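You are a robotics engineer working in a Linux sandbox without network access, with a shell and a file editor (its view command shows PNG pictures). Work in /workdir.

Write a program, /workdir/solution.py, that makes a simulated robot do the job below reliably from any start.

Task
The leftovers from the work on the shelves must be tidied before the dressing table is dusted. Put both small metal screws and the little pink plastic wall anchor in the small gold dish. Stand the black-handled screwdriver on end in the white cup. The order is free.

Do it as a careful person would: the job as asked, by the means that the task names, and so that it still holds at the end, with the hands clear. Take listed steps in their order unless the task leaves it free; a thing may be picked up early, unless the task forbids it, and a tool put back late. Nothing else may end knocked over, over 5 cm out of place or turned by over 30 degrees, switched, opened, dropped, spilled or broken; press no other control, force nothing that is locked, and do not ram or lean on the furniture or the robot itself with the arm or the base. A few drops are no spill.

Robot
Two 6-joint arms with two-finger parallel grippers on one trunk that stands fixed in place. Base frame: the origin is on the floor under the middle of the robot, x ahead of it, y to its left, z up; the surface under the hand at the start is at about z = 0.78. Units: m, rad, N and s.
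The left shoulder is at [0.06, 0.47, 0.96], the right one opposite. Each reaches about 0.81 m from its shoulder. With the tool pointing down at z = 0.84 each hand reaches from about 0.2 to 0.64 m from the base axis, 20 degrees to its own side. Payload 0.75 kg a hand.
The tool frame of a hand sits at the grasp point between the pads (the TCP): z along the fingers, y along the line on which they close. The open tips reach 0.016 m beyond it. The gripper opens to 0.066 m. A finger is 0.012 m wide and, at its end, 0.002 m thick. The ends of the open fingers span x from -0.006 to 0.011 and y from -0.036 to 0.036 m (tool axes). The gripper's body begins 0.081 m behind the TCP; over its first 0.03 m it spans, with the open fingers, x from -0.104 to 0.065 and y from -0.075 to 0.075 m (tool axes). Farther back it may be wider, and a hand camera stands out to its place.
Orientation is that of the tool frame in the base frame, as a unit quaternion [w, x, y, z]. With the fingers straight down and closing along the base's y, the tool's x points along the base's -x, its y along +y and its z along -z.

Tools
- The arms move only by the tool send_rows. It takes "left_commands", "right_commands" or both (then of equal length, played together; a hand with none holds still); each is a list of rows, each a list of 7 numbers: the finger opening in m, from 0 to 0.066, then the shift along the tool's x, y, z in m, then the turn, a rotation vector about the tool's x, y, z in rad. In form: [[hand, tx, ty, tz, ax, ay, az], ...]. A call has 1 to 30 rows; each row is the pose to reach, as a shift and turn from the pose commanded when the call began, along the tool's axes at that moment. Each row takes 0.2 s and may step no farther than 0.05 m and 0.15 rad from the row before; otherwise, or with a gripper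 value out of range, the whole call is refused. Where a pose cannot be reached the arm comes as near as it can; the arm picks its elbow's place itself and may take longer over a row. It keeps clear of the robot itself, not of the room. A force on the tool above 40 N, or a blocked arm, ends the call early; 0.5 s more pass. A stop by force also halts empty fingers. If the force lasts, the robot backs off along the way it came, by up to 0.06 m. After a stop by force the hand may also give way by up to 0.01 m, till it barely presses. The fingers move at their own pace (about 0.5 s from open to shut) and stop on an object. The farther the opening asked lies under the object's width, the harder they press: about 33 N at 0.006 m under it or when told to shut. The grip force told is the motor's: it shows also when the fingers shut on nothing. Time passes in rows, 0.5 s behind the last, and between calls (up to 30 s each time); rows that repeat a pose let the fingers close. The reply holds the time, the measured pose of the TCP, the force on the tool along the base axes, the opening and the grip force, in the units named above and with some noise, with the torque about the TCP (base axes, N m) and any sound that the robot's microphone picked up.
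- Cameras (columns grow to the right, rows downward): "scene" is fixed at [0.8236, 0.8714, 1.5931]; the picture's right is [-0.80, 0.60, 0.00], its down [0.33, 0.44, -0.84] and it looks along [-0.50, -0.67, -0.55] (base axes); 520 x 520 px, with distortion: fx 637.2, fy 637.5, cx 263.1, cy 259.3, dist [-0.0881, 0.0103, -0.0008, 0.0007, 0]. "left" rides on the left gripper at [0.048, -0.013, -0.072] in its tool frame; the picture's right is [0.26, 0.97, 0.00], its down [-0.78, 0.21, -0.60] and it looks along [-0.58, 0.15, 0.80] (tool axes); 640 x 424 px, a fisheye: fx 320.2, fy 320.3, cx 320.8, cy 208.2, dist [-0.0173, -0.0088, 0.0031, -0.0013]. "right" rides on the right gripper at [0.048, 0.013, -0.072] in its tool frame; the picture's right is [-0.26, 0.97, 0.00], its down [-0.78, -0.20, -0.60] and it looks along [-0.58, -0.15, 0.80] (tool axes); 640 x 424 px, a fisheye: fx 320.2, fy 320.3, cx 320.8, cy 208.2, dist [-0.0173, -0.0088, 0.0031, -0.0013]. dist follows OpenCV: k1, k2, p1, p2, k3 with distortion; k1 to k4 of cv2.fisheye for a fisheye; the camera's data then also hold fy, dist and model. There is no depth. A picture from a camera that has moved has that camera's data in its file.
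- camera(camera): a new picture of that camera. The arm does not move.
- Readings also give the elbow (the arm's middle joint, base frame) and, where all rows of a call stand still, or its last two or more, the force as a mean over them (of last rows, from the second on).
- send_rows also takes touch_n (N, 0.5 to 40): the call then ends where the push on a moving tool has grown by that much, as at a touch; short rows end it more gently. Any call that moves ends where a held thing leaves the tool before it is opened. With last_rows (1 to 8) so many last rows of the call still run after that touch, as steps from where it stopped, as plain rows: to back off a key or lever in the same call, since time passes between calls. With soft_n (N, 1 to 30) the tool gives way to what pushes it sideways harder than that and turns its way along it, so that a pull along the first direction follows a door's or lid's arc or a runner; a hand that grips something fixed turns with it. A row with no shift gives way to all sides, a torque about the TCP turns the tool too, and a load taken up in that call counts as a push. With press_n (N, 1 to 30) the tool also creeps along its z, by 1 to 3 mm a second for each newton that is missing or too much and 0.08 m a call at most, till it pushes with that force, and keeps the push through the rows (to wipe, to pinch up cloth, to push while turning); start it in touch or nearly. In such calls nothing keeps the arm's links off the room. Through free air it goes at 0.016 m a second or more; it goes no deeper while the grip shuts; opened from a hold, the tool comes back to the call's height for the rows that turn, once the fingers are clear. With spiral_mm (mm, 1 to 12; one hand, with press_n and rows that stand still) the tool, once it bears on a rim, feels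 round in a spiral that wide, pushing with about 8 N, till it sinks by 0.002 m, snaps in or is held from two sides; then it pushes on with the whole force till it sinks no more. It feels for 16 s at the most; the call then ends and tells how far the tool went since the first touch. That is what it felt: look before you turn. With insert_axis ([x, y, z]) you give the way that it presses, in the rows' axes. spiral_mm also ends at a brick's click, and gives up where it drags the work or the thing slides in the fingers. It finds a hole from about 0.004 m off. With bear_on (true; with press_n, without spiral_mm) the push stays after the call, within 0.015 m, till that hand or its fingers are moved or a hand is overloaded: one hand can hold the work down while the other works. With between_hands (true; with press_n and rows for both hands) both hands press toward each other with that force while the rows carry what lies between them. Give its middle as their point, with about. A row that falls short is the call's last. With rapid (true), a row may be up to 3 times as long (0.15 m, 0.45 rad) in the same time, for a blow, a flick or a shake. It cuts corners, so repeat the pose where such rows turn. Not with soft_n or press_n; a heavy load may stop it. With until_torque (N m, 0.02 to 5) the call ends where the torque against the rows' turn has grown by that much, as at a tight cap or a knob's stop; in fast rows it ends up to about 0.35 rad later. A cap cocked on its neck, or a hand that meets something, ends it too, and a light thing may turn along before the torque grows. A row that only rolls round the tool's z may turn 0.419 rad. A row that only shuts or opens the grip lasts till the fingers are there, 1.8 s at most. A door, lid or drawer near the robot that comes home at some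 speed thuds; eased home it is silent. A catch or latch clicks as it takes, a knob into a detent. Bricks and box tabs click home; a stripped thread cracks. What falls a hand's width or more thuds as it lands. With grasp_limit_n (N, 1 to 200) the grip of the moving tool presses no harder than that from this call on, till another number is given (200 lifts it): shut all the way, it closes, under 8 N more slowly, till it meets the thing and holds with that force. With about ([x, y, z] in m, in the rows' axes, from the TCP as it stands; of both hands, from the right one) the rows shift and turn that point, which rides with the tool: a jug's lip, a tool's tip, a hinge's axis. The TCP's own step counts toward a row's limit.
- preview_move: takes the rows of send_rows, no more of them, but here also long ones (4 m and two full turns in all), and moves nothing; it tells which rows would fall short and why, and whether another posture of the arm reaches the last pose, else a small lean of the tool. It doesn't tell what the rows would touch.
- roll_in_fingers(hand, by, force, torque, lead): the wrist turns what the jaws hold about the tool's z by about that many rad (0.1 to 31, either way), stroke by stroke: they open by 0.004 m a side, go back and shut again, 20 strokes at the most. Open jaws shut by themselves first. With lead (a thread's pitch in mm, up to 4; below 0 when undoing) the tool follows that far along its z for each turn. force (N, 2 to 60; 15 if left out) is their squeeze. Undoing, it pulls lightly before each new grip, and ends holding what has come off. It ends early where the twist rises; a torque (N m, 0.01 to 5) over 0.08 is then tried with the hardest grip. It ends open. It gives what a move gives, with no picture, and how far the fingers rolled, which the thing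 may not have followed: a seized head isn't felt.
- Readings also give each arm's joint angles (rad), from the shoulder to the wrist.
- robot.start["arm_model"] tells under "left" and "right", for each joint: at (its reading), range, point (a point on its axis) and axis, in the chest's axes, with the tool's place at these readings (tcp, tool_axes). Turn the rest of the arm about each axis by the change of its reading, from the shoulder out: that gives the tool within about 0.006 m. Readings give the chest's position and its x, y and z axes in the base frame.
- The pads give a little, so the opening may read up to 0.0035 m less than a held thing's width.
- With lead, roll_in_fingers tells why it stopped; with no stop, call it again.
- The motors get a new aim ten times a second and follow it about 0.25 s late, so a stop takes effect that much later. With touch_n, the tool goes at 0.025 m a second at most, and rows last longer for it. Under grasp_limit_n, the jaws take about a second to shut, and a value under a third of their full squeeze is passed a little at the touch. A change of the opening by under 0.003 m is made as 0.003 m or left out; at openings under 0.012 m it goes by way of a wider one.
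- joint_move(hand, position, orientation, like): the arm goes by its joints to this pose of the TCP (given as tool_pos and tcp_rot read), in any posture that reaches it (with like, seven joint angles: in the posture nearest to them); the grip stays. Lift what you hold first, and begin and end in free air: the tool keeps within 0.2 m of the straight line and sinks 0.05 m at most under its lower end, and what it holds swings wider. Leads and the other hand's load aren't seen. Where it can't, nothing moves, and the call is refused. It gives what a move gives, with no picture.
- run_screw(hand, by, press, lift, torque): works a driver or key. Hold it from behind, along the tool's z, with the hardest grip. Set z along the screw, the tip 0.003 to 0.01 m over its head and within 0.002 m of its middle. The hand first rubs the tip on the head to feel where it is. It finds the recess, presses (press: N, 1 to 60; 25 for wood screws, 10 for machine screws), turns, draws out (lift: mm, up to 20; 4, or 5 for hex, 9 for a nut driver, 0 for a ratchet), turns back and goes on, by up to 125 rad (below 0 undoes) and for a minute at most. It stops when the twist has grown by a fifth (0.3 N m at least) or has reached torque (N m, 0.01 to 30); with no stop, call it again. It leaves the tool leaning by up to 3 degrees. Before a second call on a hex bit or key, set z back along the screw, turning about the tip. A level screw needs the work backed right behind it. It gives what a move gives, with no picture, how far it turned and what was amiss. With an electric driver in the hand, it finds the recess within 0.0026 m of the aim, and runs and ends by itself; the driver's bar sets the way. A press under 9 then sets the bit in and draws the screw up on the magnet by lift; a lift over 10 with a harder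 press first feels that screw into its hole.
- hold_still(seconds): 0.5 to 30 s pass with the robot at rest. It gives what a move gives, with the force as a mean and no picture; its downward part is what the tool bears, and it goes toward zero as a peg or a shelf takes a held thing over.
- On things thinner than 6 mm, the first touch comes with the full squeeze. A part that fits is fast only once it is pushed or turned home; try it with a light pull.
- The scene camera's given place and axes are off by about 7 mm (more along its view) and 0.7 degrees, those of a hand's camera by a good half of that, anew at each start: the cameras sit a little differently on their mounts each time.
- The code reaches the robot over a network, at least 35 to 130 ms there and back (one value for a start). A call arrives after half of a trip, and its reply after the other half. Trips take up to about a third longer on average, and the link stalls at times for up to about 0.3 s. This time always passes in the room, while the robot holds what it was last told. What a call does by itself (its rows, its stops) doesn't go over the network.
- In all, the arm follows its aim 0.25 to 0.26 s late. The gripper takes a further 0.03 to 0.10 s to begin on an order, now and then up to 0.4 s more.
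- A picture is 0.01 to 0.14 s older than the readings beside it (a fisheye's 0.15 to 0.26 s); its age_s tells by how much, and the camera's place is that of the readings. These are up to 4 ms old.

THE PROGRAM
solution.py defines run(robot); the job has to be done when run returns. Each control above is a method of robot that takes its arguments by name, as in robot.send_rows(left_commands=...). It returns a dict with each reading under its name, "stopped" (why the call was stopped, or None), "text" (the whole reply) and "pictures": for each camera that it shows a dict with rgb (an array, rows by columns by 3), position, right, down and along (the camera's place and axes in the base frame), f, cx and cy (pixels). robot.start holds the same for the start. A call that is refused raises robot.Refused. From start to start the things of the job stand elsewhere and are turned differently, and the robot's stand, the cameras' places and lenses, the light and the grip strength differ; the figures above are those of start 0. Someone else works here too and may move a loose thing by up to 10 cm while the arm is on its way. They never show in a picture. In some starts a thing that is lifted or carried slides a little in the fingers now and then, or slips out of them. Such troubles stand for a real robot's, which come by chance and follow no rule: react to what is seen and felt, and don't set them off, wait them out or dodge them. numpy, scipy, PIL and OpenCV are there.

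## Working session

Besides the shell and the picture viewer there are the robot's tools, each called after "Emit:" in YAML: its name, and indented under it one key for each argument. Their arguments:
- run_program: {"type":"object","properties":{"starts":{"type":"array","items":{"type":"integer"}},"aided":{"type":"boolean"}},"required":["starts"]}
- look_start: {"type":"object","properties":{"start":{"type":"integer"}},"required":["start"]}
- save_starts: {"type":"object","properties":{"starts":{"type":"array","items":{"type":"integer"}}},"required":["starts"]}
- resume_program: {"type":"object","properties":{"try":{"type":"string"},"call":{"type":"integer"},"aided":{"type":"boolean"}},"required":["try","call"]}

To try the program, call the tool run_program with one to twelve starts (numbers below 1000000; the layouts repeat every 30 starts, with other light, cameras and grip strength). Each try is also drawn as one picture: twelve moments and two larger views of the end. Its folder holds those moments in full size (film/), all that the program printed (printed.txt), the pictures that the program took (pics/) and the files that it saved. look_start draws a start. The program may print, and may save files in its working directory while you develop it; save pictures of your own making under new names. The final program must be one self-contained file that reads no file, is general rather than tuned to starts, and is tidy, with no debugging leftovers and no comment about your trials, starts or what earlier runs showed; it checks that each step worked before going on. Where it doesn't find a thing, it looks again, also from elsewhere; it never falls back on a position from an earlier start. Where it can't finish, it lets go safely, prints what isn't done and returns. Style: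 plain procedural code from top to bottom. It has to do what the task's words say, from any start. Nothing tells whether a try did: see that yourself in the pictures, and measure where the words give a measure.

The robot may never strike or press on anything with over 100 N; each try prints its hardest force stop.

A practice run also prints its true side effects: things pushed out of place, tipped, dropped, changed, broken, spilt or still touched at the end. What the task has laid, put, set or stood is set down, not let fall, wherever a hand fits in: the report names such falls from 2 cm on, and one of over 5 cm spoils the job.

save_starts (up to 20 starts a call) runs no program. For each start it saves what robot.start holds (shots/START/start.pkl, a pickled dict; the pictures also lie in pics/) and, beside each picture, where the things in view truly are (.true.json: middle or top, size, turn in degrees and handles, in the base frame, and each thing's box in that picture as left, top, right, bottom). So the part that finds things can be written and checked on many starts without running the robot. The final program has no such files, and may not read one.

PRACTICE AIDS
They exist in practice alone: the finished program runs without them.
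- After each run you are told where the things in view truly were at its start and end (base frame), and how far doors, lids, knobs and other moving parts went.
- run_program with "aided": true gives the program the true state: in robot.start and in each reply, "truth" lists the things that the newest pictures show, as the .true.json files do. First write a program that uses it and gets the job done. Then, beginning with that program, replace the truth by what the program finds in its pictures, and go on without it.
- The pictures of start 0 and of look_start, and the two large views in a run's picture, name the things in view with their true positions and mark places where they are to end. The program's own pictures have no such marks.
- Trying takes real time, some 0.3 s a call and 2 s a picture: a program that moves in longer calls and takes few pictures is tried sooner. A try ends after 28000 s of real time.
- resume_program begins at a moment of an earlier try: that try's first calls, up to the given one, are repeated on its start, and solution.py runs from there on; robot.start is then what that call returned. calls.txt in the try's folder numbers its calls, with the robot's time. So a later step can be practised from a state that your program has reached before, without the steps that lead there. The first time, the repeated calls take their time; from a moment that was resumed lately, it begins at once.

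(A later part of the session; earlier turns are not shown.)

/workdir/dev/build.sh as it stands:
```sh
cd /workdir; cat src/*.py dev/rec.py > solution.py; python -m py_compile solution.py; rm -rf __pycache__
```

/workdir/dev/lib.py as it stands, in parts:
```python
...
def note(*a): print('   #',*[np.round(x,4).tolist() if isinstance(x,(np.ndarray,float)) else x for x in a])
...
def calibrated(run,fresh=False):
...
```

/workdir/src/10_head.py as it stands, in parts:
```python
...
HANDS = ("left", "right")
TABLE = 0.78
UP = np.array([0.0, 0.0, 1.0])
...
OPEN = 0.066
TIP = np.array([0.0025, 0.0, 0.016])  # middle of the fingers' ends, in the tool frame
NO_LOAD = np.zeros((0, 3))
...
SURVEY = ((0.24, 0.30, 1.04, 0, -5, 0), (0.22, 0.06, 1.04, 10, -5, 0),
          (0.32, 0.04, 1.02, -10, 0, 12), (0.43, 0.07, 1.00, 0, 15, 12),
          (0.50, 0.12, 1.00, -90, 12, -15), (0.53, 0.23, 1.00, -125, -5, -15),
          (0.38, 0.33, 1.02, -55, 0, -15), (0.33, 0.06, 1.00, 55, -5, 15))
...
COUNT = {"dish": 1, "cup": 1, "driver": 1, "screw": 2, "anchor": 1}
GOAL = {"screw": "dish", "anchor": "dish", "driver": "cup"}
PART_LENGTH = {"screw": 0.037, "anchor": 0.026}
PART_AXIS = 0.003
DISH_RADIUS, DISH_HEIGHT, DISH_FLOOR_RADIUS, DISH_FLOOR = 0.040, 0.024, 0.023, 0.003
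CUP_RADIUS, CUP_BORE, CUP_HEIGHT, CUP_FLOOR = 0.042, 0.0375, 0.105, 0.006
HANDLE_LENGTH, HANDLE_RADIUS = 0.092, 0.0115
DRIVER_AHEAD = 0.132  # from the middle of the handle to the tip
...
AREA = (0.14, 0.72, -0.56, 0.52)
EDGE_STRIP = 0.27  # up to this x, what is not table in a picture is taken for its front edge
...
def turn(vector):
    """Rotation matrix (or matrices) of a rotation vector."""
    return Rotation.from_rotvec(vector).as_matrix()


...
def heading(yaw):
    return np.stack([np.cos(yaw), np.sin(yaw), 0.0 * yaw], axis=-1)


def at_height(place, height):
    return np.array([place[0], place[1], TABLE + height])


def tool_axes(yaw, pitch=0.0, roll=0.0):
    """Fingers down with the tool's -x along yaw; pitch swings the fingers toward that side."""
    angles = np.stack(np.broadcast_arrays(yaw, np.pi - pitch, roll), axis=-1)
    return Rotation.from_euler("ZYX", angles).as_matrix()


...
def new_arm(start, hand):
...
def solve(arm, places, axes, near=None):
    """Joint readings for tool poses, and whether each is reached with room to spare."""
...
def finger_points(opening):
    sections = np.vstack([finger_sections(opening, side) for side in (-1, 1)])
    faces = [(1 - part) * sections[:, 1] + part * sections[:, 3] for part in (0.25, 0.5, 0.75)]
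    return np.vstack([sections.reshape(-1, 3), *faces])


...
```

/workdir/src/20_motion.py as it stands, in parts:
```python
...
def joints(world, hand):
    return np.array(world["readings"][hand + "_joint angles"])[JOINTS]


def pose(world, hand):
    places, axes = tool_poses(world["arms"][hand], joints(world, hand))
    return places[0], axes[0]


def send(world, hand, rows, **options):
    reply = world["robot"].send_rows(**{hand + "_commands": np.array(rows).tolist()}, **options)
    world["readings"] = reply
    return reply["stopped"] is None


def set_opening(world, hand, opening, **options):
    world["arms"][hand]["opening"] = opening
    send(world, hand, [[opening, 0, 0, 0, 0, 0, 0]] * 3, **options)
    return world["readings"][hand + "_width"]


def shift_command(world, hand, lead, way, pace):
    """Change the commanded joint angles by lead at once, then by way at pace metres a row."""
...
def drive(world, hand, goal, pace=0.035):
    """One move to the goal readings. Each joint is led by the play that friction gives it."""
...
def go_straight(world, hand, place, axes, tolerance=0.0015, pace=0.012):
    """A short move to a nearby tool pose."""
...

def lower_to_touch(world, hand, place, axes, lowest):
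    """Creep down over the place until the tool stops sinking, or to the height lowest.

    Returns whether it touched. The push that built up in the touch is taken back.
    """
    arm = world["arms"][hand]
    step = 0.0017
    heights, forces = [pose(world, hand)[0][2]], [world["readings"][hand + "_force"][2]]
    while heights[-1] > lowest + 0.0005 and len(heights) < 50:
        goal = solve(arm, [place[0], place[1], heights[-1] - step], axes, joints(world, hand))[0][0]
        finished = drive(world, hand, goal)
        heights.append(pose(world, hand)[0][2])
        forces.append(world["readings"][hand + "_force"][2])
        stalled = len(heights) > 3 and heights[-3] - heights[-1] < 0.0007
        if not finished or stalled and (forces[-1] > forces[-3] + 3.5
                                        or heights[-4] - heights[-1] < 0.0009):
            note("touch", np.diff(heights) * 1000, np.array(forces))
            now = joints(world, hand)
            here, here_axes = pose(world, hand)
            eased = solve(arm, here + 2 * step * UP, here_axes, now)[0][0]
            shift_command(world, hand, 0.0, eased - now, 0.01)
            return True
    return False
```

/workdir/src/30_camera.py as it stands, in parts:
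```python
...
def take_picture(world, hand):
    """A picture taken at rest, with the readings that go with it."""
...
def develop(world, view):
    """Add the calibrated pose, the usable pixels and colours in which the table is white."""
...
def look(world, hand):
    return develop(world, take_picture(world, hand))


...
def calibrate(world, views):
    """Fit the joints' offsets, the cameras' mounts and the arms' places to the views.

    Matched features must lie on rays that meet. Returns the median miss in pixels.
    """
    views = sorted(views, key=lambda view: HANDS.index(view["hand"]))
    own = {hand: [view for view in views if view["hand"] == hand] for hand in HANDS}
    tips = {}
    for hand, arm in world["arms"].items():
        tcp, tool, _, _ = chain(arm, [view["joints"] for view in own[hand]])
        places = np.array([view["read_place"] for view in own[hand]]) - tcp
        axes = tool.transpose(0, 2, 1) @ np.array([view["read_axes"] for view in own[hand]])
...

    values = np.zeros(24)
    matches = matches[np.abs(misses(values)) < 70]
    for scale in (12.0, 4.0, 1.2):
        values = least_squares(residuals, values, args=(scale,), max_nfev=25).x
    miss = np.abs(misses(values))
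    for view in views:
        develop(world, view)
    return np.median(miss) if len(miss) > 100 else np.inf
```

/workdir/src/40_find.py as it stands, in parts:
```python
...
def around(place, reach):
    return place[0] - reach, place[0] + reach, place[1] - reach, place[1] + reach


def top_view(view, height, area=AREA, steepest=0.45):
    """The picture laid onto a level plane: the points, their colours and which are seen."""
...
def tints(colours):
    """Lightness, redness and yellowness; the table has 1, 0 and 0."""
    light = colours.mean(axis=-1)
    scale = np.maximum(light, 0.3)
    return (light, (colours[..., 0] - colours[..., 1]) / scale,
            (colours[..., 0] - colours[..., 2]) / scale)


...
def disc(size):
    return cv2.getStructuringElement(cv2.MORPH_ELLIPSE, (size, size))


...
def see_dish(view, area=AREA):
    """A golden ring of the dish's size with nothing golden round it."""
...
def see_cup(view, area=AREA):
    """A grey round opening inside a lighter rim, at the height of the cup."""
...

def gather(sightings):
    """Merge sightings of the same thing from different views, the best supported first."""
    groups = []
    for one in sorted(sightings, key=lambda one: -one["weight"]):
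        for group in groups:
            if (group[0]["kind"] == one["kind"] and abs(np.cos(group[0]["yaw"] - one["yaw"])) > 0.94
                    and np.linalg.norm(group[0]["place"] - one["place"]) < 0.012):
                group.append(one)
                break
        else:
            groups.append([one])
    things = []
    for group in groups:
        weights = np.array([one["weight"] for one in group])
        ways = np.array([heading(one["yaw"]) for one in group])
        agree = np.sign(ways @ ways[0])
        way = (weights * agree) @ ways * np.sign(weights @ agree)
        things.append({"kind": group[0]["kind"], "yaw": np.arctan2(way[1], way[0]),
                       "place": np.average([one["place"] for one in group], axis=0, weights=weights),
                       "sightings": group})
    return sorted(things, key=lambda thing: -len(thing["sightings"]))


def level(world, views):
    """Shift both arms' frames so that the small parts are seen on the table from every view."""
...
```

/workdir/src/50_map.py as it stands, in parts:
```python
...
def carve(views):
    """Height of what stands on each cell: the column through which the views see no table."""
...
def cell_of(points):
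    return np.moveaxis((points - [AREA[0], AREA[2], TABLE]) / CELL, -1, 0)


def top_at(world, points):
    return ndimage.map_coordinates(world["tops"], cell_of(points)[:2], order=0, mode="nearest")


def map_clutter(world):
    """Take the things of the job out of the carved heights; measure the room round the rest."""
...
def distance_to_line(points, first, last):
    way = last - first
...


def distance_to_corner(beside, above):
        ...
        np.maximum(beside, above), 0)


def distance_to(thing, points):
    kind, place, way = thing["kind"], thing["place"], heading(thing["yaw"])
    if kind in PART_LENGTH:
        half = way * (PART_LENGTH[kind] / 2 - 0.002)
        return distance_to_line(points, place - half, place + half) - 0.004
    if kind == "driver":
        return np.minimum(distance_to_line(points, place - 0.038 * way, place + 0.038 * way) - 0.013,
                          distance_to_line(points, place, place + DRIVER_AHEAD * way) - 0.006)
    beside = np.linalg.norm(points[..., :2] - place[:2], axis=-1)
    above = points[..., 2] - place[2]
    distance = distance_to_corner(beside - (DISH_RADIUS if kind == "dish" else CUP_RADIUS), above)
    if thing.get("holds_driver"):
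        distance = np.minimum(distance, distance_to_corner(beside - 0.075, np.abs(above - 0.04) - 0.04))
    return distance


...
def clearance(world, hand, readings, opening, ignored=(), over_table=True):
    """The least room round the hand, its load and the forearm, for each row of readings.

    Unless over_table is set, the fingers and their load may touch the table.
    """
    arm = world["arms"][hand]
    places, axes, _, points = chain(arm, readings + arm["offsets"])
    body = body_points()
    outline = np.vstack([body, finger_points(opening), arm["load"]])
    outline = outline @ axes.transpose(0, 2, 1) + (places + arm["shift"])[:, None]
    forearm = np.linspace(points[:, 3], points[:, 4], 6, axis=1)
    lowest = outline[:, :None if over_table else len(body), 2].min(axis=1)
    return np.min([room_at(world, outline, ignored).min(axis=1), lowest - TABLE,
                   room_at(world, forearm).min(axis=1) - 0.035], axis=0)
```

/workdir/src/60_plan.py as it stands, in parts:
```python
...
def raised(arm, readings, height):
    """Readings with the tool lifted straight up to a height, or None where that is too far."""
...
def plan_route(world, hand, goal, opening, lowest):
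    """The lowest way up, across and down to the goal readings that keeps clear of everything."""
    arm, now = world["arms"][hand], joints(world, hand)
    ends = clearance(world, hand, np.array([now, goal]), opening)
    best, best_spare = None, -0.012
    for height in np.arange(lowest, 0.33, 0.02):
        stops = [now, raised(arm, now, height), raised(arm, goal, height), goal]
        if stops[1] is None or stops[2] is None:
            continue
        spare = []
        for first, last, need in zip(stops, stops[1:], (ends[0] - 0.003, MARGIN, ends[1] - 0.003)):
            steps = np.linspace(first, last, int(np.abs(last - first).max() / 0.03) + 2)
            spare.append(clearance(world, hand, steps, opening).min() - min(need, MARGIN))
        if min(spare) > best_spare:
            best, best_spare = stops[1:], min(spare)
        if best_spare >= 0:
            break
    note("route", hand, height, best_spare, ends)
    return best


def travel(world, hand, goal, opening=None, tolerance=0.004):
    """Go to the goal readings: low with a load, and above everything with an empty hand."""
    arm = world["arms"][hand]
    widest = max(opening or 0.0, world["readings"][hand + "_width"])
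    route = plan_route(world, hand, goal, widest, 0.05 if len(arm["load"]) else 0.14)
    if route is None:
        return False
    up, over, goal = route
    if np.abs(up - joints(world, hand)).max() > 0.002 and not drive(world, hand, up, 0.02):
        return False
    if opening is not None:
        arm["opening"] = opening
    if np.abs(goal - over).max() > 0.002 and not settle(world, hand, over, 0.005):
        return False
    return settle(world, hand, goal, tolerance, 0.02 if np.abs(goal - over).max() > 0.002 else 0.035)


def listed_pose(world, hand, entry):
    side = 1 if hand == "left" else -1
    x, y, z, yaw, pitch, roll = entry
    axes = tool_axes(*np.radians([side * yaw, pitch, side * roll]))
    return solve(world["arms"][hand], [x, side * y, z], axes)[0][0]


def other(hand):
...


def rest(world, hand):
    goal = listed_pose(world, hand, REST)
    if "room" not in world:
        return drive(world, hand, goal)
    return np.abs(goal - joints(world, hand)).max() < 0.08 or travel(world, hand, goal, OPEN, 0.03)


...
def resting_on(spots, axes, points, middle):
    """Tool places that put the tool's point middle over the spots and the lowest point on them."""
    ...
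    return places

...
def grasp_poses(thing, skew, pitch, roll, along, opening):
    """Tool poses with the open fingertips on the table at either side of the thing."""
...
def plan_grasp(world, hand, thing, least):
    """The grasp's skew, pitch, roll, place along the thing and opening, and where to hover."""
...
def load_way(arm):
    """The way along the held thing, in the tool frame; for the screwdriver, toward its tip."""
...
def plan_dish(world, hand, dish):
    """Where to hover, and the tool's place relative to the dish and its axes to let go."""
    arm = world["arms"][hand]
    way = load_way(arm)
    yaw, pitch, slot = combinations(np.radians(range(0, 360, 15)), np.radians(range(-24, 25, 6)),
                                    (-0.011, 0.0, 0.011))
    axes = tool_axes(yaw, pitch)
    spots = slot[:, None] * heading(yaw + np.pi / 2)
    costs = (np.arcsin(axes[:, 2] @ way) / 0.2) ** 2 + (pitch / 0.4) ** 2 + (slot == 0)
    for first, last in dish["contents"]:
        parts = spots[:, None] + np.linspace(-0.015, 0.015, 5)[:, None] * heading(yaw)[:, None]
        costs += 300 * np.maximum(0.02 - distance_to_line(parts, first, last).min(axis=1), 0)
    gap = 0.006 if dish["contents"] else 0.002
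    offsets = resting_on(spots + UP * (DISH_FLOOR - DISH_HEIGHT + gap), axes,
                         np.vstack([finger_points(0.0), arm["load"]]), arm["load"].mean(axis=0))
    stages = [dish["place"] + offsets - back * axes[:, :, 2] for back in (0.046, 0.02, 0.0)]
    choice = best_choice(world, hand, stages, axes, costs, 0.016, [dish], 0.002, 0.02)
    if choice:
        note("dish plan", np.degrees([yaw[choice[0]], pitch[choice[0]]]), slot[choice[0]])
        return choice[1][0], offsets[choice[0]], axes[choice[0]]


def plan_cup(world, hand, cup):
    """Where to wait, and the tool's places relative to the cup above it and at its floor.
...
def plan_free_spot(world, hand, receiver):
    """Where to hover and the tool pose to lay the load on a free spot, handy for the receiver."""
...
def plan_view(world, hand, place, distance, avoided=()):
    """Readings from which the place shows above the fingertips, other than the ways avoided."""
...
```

View /workdir/view/m.png

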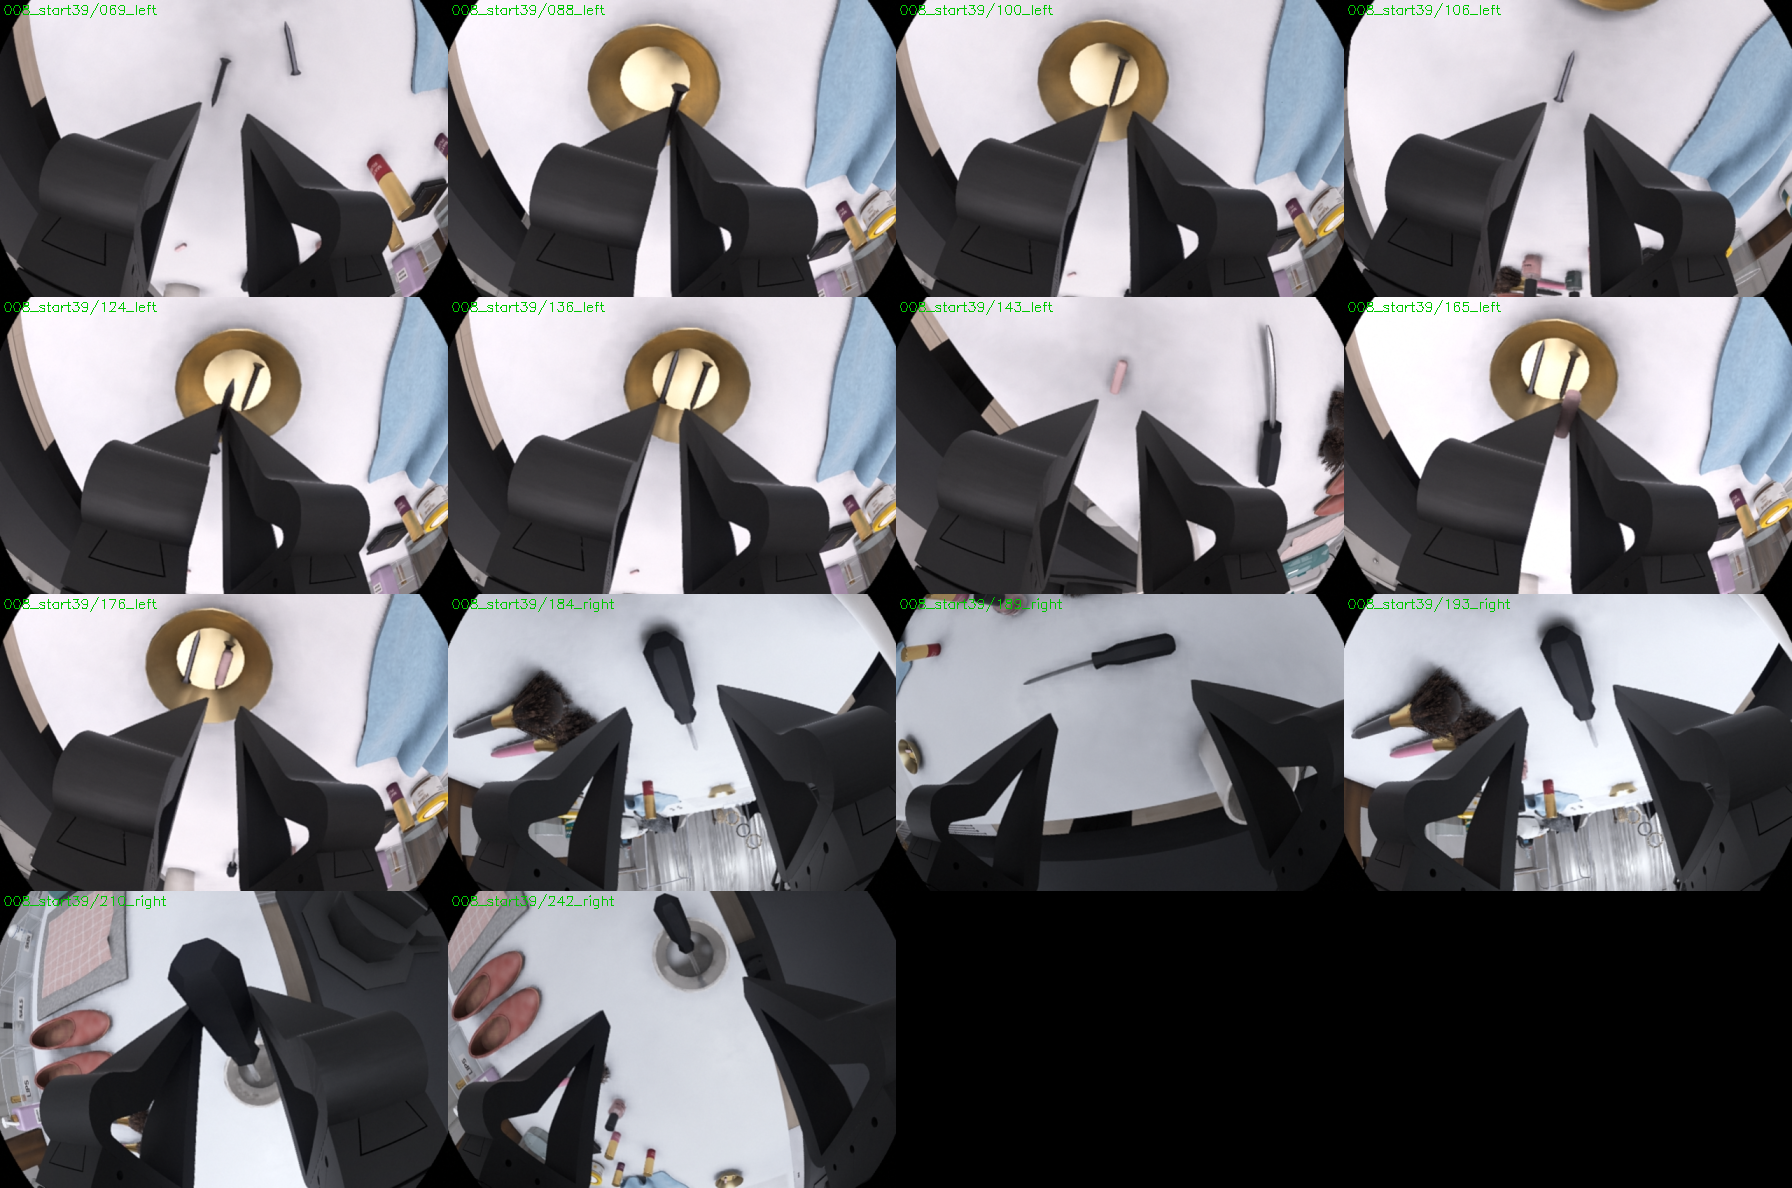

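View /workdir/runs/008_start39/film.png

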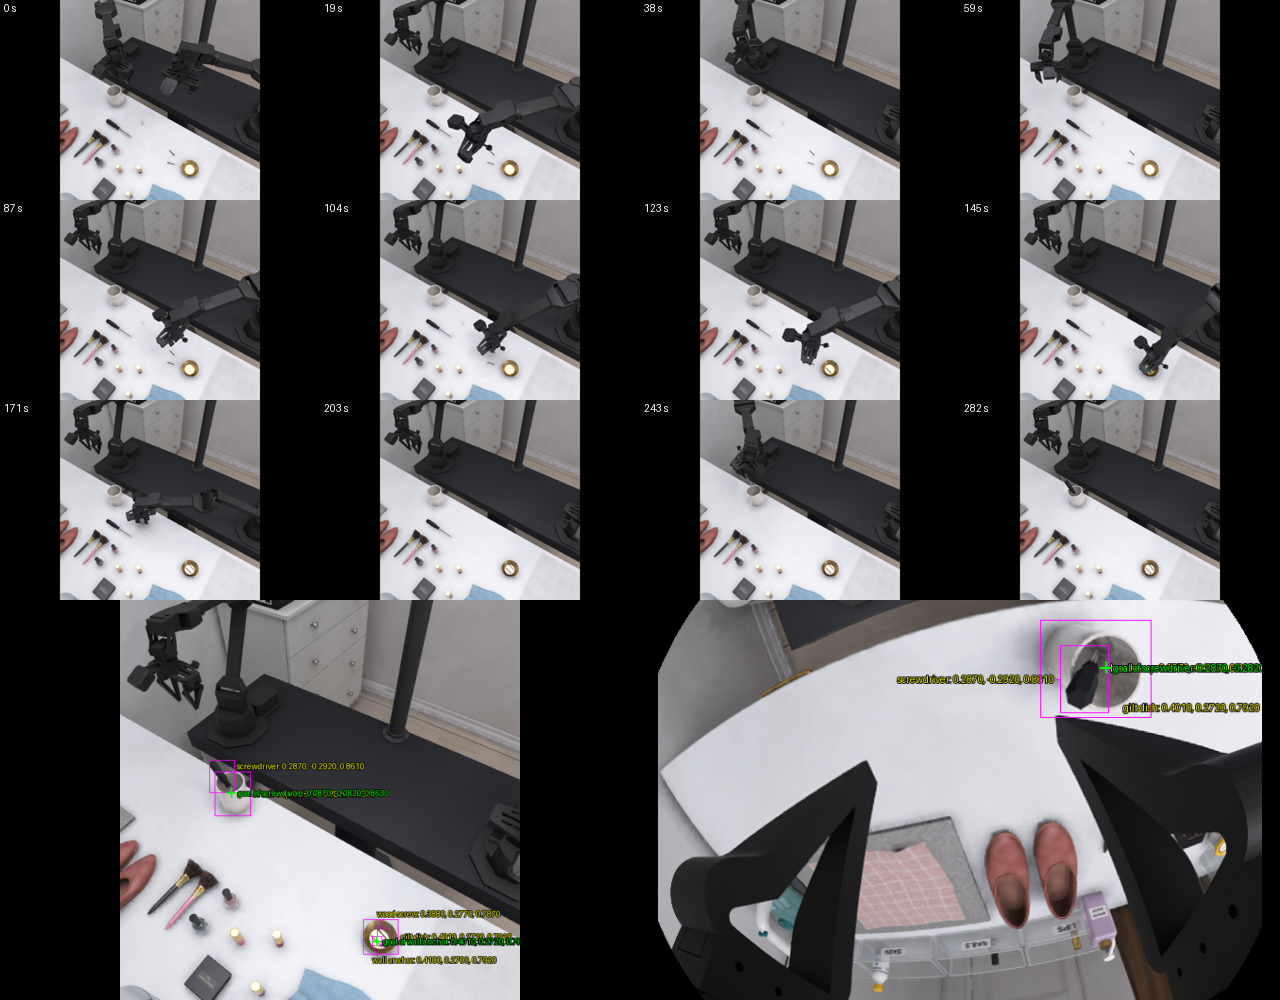

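```bash
cd /workdir && python - <<'E'
s=open('src/20_motion.py').read()
s=s[:s.index('def lower_to_touch')]+'''def lower_to_touch(world, hand, place, axes, lowest, yielding=False):
    """Creep down over the place until the tool bears on something, or to the height lowest.

    Returns whether it touched, and takes back the push that built up. A touch is a push beyond
    the joints' friction while the tool sinks no more; a yielding load is felt by the push alone.
    """
    arm = world["arms"][hand]
    step = 0.0017
    heights, forces, friction = [pose(world, hand)[0][2]], [0.0], [5.0]
    while heights[-1] > lowest + 0.0007 and len(heights) < 50:
        goal = solve(arm, [place[0], place[1], heights[-1] - step], axes, joints(world, hand))[0][0]
        finished = drive(world, hand, goal)
        heights.append(pose(world, hand)[0][2])
        forces.append(world["readings"][hand + "_force"][2])
        push = np.array(forces[-2:]) - np.median(friction)
        stalled = heights[max(len(heights) - 3, 0)] - heights[-1] < 0.0009
        if not finished or (push.min() > 3.0 and push[-1] > 5.0 and (stalled or yielding)):
            note("touch", np.round(np.diff(heights) * 1000, 1).tolist(), forces)
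            now = joints(world, hand)
            here, here_axes = pose(world, hand)
            eased = solve(arm, here + UP * np.clip(push[-1] / 2500, 0, 0.006), here_axes, now)[0][0]
            shift_command(world, hand, 0.0, eased - now, 0.01)
            return True
        if heights[-2] - heights[-1] > 0.001:
            friction.append(forces[-1])
    note("no touch", np.round(np.diff(heights) * 1000, 1).tolist(), forces)
    return False
'''
s=s.replace('''    reply = world["robot"].send_rows(**{hand + "_commands": np.array(rows).tolist()}, **options)
    world["readings"] = reply
    return reply["stopped"] is None
''','''    """Returns whether the rows ran to their end."""
    robot = world["robot"]
    try:
        world["readings"] = robot.send_rows(**{hand + "_commands": np.array(rows).tolist()})
    except robot.Refused as refusal:
        print("A move was refused:", refusal)
        return False
    return world["readings"]["stopped"] is None
''').replace("def send(world, hand, rows, **options):","def send(world, hand, rows):").replace("def set_opening(world, hand, opening, **options):","def set_opening(world, hand, opening):").replace("* 3, **options)\n    return world[\"readings\"][hand + \"_width\"]","* 3)")
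open('src/20_motion.py','w').write(s)

s=open('src/30_camera.py').read()
s=s.replace("Returns the median miss in pixels.","Returns whether enough of them do.")
s=s.replace("    return np.median(miss) if len(miss) > 100 else np.inf\n","    note('calibrated', np.sum(miss < 1.0), [np.round(a['offsets'] * 1000).tolist() for a in world['arms'].values()])\n    return np.sum(miss < 1.0) > 300\n")
open('src/30_camera.py','w').write(s)

s=open('src/50_map.py').read()
s=s.replace('''    above = points[..., 2] - place[2]
    distance = distance_to_corner(beside - (DISH_RADIUS if kind == "dish" else CUP_RADIUS), above)
    if thing.get("holds_driver"):
        distance = np.minimum(distance, distance_to_corner(beside - 0.075, np.abs(above - 0.04) - 0.04))
    return distance
''','''    above = points[..., 2] - place[2]
    distance = distance_to_corner(beside - (DISH_RADIUS if kind == "dish" else CUP_RADIUS), above)
    if kind == "cup" and thing["contents"]:
        return np.minimum(distance, distance_to_corner(beside - 0.075, np.abs(above - 0.04) - 0.04))
    return distance
''')
open('src/50_map.py','w').write(s)

s=open('src/40_find.py').read()
s=s.replace('''                       "sightings": group})''','''                       "sightings": group, "contents": [], "tries": 0})''')
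s=s.replace('''def gather(sightings):''','''def opening_view(view, vessel, height, radius):
    """Tints of a dish's or cup's inside, laid onto a level plane, and the pixels seen of it."""
    points, colours, seen = top_view(view, height, around(vessel["place"], 0.045))
    inside = np.linalg.norm((points - vessel["place"])[..., :2], axis=-1) < radius
    return (*tints(colours), seen & inside)


def count_in_dish(view, dish):
    """How many screws and anchors show in the dish, by the area that is not golden."""
    light, red, yellow, inside = opening_view(view, dish, DISH_FLOOR + PART_AXIS, 0.03)
    around_light = cv2.morphologyEx(light, cv2.MORPH_CLOSE, disc(15))
    pink = inside & (red > 0.08) & (yellow < 1.7 * red) & (light > 0.35)
    dark = inside & ~pink & (light < 0.6 * around_light) & (yellow < 0.3)
    note("dish areas", int(dark.sum()), int(pink.sum()), int(inside.sum()))
    return {"screw": min(int(dark.sum() / 150 + 0.55), 2), "anchor": int(pink.sum() > 50)}


def shows_handle(view, cup):
    """Whether something black and thick rises through the cup's opening."""
    light, _, _, inside = opening_view(view, cup, CUP_HEIGHT, CUP_BORE)
    black = inside & (light < min(0.36, 0.6 * np.median(np.r_[light[inside], 0.5])))
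    note("cup area", int(cv2.morphologyEx(black.astype(np.uint8), cv2.MORPH_OPEN, disc(9)).sum()))
    return cv2.morphologyEx(black.astype(np.uint8), cv2.MORPH_OPEN, disc(9)).sum() > 120


def gather(sightings):''')
open('src/40_find.py','w').write(s)

s=open('src/60_plan.py').read()
s=s.replace("        costs += 300 * np.maximum(0.02 - distance_to_line(parts, first, last).min(axis=1), 0)\n","        costs += 25 * np.maximum(1 - distance_to_line(parts, first, last).min(axis=1) / 0.014, 0) ** 2\n")
s=s.replace('''    best, best_spare = None, -0.012
''','''    if ends[1] < -0.005:
        return None
    best, best_spare = None, -0.012
''')
s=s.replace('''def listed_pose(world, hand, entry):
    side = 1 if hand == "left" else -1
    x, y, z, yaw, pitch, roll = entry
    axes = tool_axes(*np.radians([side * yaw, pitch, side * roll]))
    return solve(world["arms"][hand], [x, side * y, z], axes)[0][0]
''','''def listed_pose(world, hand, entry, twist=0.0):
    """Readings for one of the listed poses, with the hand twisted about its own axis."""
    side = 1 if hand == "left" else -1
    x, y, z, yaw, pitch, roll = entry
    axes = tool_axes(*np.radians([side * yaw, pitch, side * roll])) @ turn(UP * twist)
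    return solve(world["arms"][hand], [x, side * y, z], axes)[0][0]
''')
s=s.replace('''    arm = world["arms"][hand]
    widest = max''','''    arm = world["arms"][hand]
    if "room" not in world:
        return drive(world, hand, goal)
    widest = max''')
s=s.replace('''    if "room" not in world:
        return drive(world, hand, goal)
    return np.abs(goal''','''    return np.abs(goal''')
s=s.replace('''    """Go to the goal readings: low with a load, and above everything with an empty hand."""''','''    """Go to the goal readings: low with a load, and above everything with an empty hand.

    Before the table is mapped, the hands only move between poses high above it.
    """''')
open('src/60_plan.py','w').write(s)
E
cat > src/70_job.py <<'E'


# ---------------------------------------------------------------- keeping track of the things

def known(world, kind):
    return [thing for thing in world["things"] if thing["kind"] == kind]


def forget(world, thing):
    world["things"] = [one for one in world["things"] if one is not thing]


def see_all(view, area=AREA):
    return [one for see in (see_dish, see_cup, see_driver, see_parts) for one in see(view, area)]


def plausible(world, found, things):
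    """Whether a thing can be where it seems: within reach, and not on clutter or other things."""
    place = found["place"]
    if min(np.linalg.norm((place - arm["points"][0])[:2]) for arm in world["arms"].values()) > 0.76:
        return False
    if "room" in world:
        size = 0.0 if found["kind"] in GOAL else 0.025
        foot = at_height(place, 0.004)
        if ndimage.map_coordinates(world["room"], cell_of(foot[None]), order=1)[0] < size:
            return False
    elif found["kind"] == "driver":
        tops = top_at(world, place + np.outer(np.linspace(-0.03, 0.02, 9), heading(found["yaw"])))
        if place[0] > EDGE_STRIP + 0.03 and np.mean((tops > 0.01) & (tops < 0.045)) < 0.7:
            return False
    return all(distance_to(one, at_height(place, 0.006)) > 0.002 for one in things
               if one["kind"] not in PART_LENGTH and one["kind"] != found["kind"])


def take_stock(world, views):
    """Replace what is known of the things by what at least two of these views show."""
    found = gather([one for view in views for one in see_all(view)])
    things = []
    for kind, count in COUNT.items():
        seen = [one for one in found if one["kind"] == kind and len(one["sightings"]) > 1
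                and plausible(world, one, things)][:count]
        if kind in GOAL:
            world["done"][kind] = min(world["done"][kind], count - len(seen))
        elif known(world, kind):
            before = known(world, kind)[0]
            before["place"] = (seen or [before])[0]["place"]
            seen = [before]
        things += seen
    world["things"] = things
    note("stock", [(t["kind"], len(t["sightings"]), np.round(t["place"][:2], 3).tolist()) for t in things])


def follow(world, view, target):
    """Bring the target's place up to date from one view, and that of anything that has moved.

    Returns how far the target is from where it was thought to be, or None if it is not seen.
    """
    moved = None
    found = [one for one in see_all(view, around(target["place"], 0.2))
             if plausible(world, one, world["things"])]
    pairs = [(np.linalg.norm(one["place"] - thing["place"]), index, number)
             for index, thing in enumerate(world["things"]) for number, one in enumerate(found)
             if one["kind"] == thing["kind"]]
    while pairs:
        distance, index, number = min(pairs)
        pairs = [pair for pair in pairs if pair[1] != index and pair[2] != number]
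        thing, one = world["things"][index], found[number]
        if thing is target:
            moved = distance + 0.02 * abs(np.sin(one["yaw"] - thing["yaw"]))
        if thing is target or distance > 0.015:
            note("follow", thing["kind"], thing is target, one["place"], np.round((one["place"] + view["slack"] - thing["place"]) * 1000, 1), np.degrees(one["yaw"] - thing["yaw"]).round(1))
            reverse = thing["kind"] in PART_LENGTH and np.cos(one["yaw"] - thing["yaw"]) < 0
            thing["place"] = one["place"] + view["slack"] * [1, 1, 0]
            thing["yaw"] = one["yaw"] + np.pi * reverse
    if moved is None:
        note("not seen", target["kind"], [(one["kind"], one["place"].round(3)) for one in found])
    return moved


def look_for(world, hand, thing, distance=0.24):
    """Look at a thing from above, from up to three sides. Returns the view that shows it."""
    views = []
    for _ in range(3):
        goal = plan_view(world, hand, thing["place"], distance, views)
        opening = None if len(world["arms"][hand]["load"]) else OPEN
        if goal is None or not travel(world, hand, goal, opening, 0.02):
            return None
        views.append(look(world, hand))
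        if follow(world, views[-1], thing) is not None:
            return views[-1]
        distance += 0.04


def survey(world):
    """Pictures of the whole table by one hand after the other, turned differently each time."""
    twist = (0.0, 0.6, -0.6)[world["surveys"] % 3]
    world["surveys"] += 1
    views = []
    for hand in HANDS:
        rest(world, other(hand))
        for entry in SURVEY:
            if travel(world, hand, listed_pose(world, hand, entry, twist), OPEN, 0.03):
                views.append(take_picture(world, hand))
    return views


def get_ready(world):
    """Calibrate the arms, find the things and map the clutter. Returns whether that worked."""
    views = survey(world)
    if not calibrate(world, views):
        views += survey(world)
        if not calibrate(world, views):
            return False
    level(world, views)
    world["tops"] = carve(views)
    take_stock(world, views)
    if len(world["things"]) < sum(COUNT.values()):
        take_stock(world, views + [develop(world, view) for view in survey(world)])
    map_clutter(world)
    return True


# ---------------------------------------------------------------- picking and setting down

def holding(world, hand):
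    arm = world["arms"][hand]
    return len(arm["load"]) > 0 and world["readings"][hand + "_width"] > arm["least_width"]


def lift(world, hand, rise):
    arm, now = world["arms"][hand], joints(world, hand)
    goal = raised(arm, now, pose(world, hand)[0][2] - TABLE + rise)
    return goal is not None and drive(world, hand, goal, 0.015)


def let_go(world, hand, extra):
    """Open the fingers by a little more than the load is wide."""
    world["arms"][hand]["load"] = NO_LOAD
    set_opening(world, hand, min(world["readings"][hand + "_width"] + extra, OPEN))


def note_drop(world, hand, thing):
    """Reckon with the load lying on the table right under the hand."""
    arm = world["arms"][hand]
    place, axes = pose(world, hand)
    way = axes @ load_way(arm)
    middle = arm["load"][:8].mean(axis=0)
    thing["place"] = at_height(place + axes @ middle, thing["place"][2] - TABLE)
    thing["yaw"] = np.arctan2(way[1], way[0])
    world["things"].append(thing)


def hover_over(world, hand, thing, least):
    """Come just short of a grasp with the thing in sight. Returns the grasp, or None."""
    confirmed = False
    for _ in range(5):
        plan = plan_grasp(world, hand, thing, least)
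        if plan is None or not travel(world, hand, plan[1], plan[0][-1]):
            return None
        moved = follow(world, look(world, hand), thing)
        if moved is None and not confirmed:
            confirmed = look_for(world, hand, thing) is not None
            if not confirmed:
                forget(world, thing)
                return None
        elif moved is None or moved < 0.007:
            return plan[0]


def pick(world, hand, thing, least):
    """Take the thing off the table. Returns whether the fingers have shut on it."""
    arm = world["arms"][hand]
    grasp = hover_over(world, hand, thing, least)
    if grasp is None:
        return False
    place, axes = grasp_poses(thing, *grasp)
    if (go_straight(world, hand, place - 0.025 * axes[:, 2], axes, 0.002)
            and go_straight(world, hand, place + 0.007 * UP, axes, 0.0015)
            and lower_to_touch(world, hand, place, axes, place[2] - 0.012)):
        here, axes = pose(world, hand)
        note("at grasp", np.round((here - place) * 1000, 1))
        set_opening(world, hand, 0.0)
        note("closed", world["readings"][hand + "_width"], world["readings"][hand + "_grasp_force"])
        if thing["kind"] == "driver":
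            arm["least_width"], span = 0.014, np.linspace(-HANDLE_LENGTH / 2, DRIVER_AHEAD, 15)
        else:
            arm["least_width"], span = 0.0008, np.linspace(-0.5, 0.5, 4) * PART_LENGTH[thing["kind"]]
        line = thing["place"] + np.outer(span, heading(thing["yaw"])) + UP * (here[2] - place[2])
        arm["load"] = (line - here) @ axes * [1, 0, 1]
        if holding(world, hand):
            forget(world, thing)
            arm["shift"] = arm["shift"] - UP * np.clip(here[2] - place[2], -0.005, 0.005)
            lift(world, hand, 0.03)
            return True
        let_go(world, hand, grasp[-1])
    lift(world, hand, 0.05)
    return False


def put_in_dish(world, hand, dish):
    """Set the held part down in the dish. Returns whether it was let go there."""
    arm = world["arms"][hand]
    confirmed = False
    for _ in range(5):
        plan = plan_dish(world, hand, dish)
        if plan is None or not travel(world, hand, plan[0]) or not holding(world, hand):
            return False
        moved = follow(world, look(world, hand), dish)
        if moved is None and not confirmed:
            confirmed = look_for(world, hand, dish) is not None
            if not confirmed:
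                return False
        elif moved is None or moved < 0.012:
            break
    else:
        return False
    _, offset, axes = plan
    place = dish["place"] + offset
    if not go_straight(world, hand, place + 0.006 * UP, axes, 0.002):
        return False
    lower_to_touch(world, hand, place, axes, place[2], yielding=True)
    if not holding(world, hand):
        return False
    dish["contents"].append((offset + arm["load"][[0, -1]] @ axes.T) * [1, 1, 0])
    let_go(world, hand, 0.008)
    lift(world, hand, 0.055)
    return True


def stand_in_cup(world, hand, cup):
    """Lower the held screwdriver, tip first, to the cup's floor. Returns whether it was let go."""
    watcher = other(hand)
    for _ in range(4):
        plan = plan_cup(world, hand, cup)
        if plan is None or not travel(world, hand, plan[0]) or not holding(world, hand):
            return False
        follow(world, look(world, hand), cup)
        break
    _, above, below, axes = plan
    place = cup["place"] + below
    entered = (go_straight(world, hand, cup["place"] + (above + below) / 2, axes, 0.003)
               and go_straight(world, hand, place + 0.012 * UP, axes, 0.003))
    if entered:
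        lower_to_touch(world, hand, place, axes, place[2] - 0.004, yielding=True)
    if not entered and holding(world, hand):
        lift(world, hand, 0.12)
        return False
    note("in cup", np.round((pose(world, hand)[0] - place) * 1000, 1))
    cup["contents"].append("driver")
    let_go(world, hand, 0.025)
    go_straight(world, hand, pose(world, hand)[0] - 0.06 * axes[:, 2], axes, 0.01)
    lift(world, hand, 0.05)
    return True


def lay_down(world, hand, receiver):
    """Bring the load down onto a free spot of the table, or failing that right where it is."""
    plan = plan_free_spot(world, hand, receiver)
    if plan is None or not travel(world, hand, plan[0]):
        place, axes = pose(world, hand)
        lowest = resting_on(at_height(place, 0.0), axes,
                            np.vstack([finger_points(0.0), world["arms"][hand]["load"]]), TIP)[2]
        plan = None, np.r_[place[:2], lowest], axes
    _, place, axes = plan
    if holding(world, hand) and go_straight(world, hand, place + 0.01 * UP, axes, 0.002):
        lower_to_touch(world, hand, place, axes, place[2] - 0.008, yielding=True)


# ---------------------------------------------------------------- the job

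def nearer_hand(world, thing):
    return min(HANDS, key=lambda hand: np.linalg.norm(thing["place"] - world["arms"][hand]["points"][0]))


def check_goal(world, hand, kind):
    """Look into the dish or the cup and count what has arrived there."""
    vessel = known(world, GOAL[kind])[0]
    view = look_for(world, hand, vessel, 0.2)
    if view is None:
        return
    counts = count_in_dish(view, vessel) if kind != "driver" else {kind: int(shows_handle(view, vessel))}
    for one, count in counts.items():
        world["done"][one] = max(world["done"][one], min(count, COUNT[one] - len(known(world, one))))
    if kind == "driver":
        vessel["contents"] = [kind] * world["done"][kind]


def next_job(world):
    """The thing to move next, the hand that takes it, and the least room that its grasp has.

    Roomy grasps go first, and those by the hand that also reaches the dish or the cup.
    """
    waiting = [thing for thing in world["things"]
               if thing["kind"] in GOAL and known(world, GOAL[thing["kind"]])]
    waiting.sort(key=lambda thing: (thing["tries"] // 2, thing["kind"] == "driver"))
    for least, direct in ((0.006, True), (0.002, True), (0.002, False), (-0.002, True), (-0.002, False)):
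        for thing in waiting:
            hand = nearer_hand(world, known(world, GOAL[thing["kind"]])[0])
            hand = hand if direct else other(hand)
            if plan_grasp(world, hand, thing, least):
                return thing, hand, min(least, 0.002)


def move_thing(world, thing, hand, least):
    """One try at bringing a thing to its goal, or else to where the other hand can take it."""
    kind, vessel = thing["kind"], known(world, GOAL[thing["kind"]])[0]
    thing["tries"] += 1
    note("====", kind, hand)
    if not rest(world, other(hand)) or not pick(world, hand, thing, least):
        return
    deliver = stand_in_cup if kind == "driver" else put_in_dish
    for _ in range(2):
        if holding(world, hand) and deliver(world, hand, vessel):
            check_goal(world, hand, kind)
            return
    if holding(world, hand):
        lay_down(world, hand, nearer_hand(world, vessel))
    note("dropped or laid", holding(world, hand), pose(world, hand)[0])
    note_drop(world, hand, thing)
    let_go(world, hand, 0.016)
    lift(world, hand, 0.05)
    if look_for(world, hand, thing, 0.28) is None:
        forget(world, thing)
        check_goal(world, hand, kind)


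def left_to_do(world):
    return [kind for kind in GOAL if world["done"][kind] < COUNT[kind]]


def run(robot):
    world = {"robot": robot, "readings": robot.start, "things": [], "surveys": 0,
             "done": dict.fromkeys(GOAL, 0),
             "arms": {hand: new_arm(robot.start, hand) for hand in HANDS}}
    ready = get_ready(world)
    for _ in range(24):
        if not ready or not left_to_do(world):
            break
        job = next_job(world)
        if job:
            move_thing(world, *job)
        elif world["surveys"] < 5:
            take_stock(world, [develop(world, view) for view in survey(world)])
            for kind in left_to_do(world):
                if known(world, GOAL[kind]) and not known(world, kind):
                    hand = nearer_hand(world, known(world, GOAL[kind])[0])
                    if rest(world, other(hand)):
                        check_goal(world, hand, kind)
        else:
            break
    for hand in HANDS:
        rest(world, hand)
    for kind in left_to_do(world):
        print(f"Not done: {COUNT[kind] - world['done'][kind]} x {kind} not seen in the {GOAL[kind]}.")
E
sh dev/build.sh
cat > dev/off7.py <<'E'
exec(open('/workdir/dev/lib.py').read())
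w,V,L=calibrated('008_start39')
for v in V[16:]:
    d=see_dish(v);c=see_cup(v)
    if d: print(v['call'],count_in_dish(v,d[0]))
    if c: print(v['call'],shows_handle(v,c[0]))
E
python dev/off7.py
```

```text
   # calibrated 1402 [[3.0, -2.0, 1.0, -37.0, 14.0, 30.0], [-1.0, -1.0, -9.0, 25.0, -8.0, 18.0]]
   # dish areas 115 0 2401
73 {'screw': 1, 'anchor': 0}
   # dish areas 86 0 2594
83 {'screw': 1, 'anchor': 0}
   # dish areas 183 0 2432
104 {'screw': 1, 'anchor': 0}
   # dish areas 223 0 2602
114 {'screw': 2, 'anchor': 0}
   # dish areas 221 120 2687
140 {'screw': 2, 'anchor': 1}
   # dish areas 140 174 2797
150 {'screw': 1, 'anchor': 1}
   # cup area 623
210 True
```

```bash
cd /workdir && sed -i 's|dark.sum() / 150 + 0.55|dark.sum() / 110 + 0.55|' src/40_find.py && sh dev/build.sh && cat > dev/brief.py <<'E'
import sys,glob,re
for pat in sys.argv[1:]:
  for d in sorted(glob.glob('/workdir/runs/'+pat+'*')):
    out=[]
    for l in open(d+'/notes.txt'):
        l=l.strip();w=l.split(' ',2)
        if len(w)<2: out.append(l);continue
        k=w[1]
        if k in('route','choice','dish','cup') and 'area' not in l:
            if k=='route' and float(l.split()[4])<-0.004: out.append(l[:60])
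            continue
        if k=='settled':
            if float(l.split()[-1])>5: out.append(l)
            continue
        if k in('touch','no','calibrated','cpu'): continue
        if k=='grasp':
            g=re.sub(r'\s+',' ',w[2].split(' ',2)[2])
            if not out or not out[-1].endswith(g): out.append('g'+g)
            continue
        if k=='follow':
            e=[float(x) for x in re.findall(r'\[([^\]]*)\]',l)[1].split()]
            if max(map(abs,e))>6: out.append(f'{w[0]} MOVED {l.split()[2]} {l.split()[3]} {e[:2]}')
            continue
        if k=='stock': out.append(w[0]+' stock '+' '.join(a[0]+b for a,b in re.findall(r"\('(\w+)', (\d+)",l)));continue
        if k=='====': out.append('\n  '+l);continue
        if k=='at': out.append('dz'+l.split()[-1].strip(']') if l[-2]!=' ' else l);continue
        if k=='closed': out.append('w'+w[2].split()[0]);continue
        out.append(re.sub(r'\s+',' ',l)[:170])
    print(d.split('/')[-1],' | '.join(out),open(d+'/printed.txt').read()[:300].strip())
E
```

```text
(no output)
```

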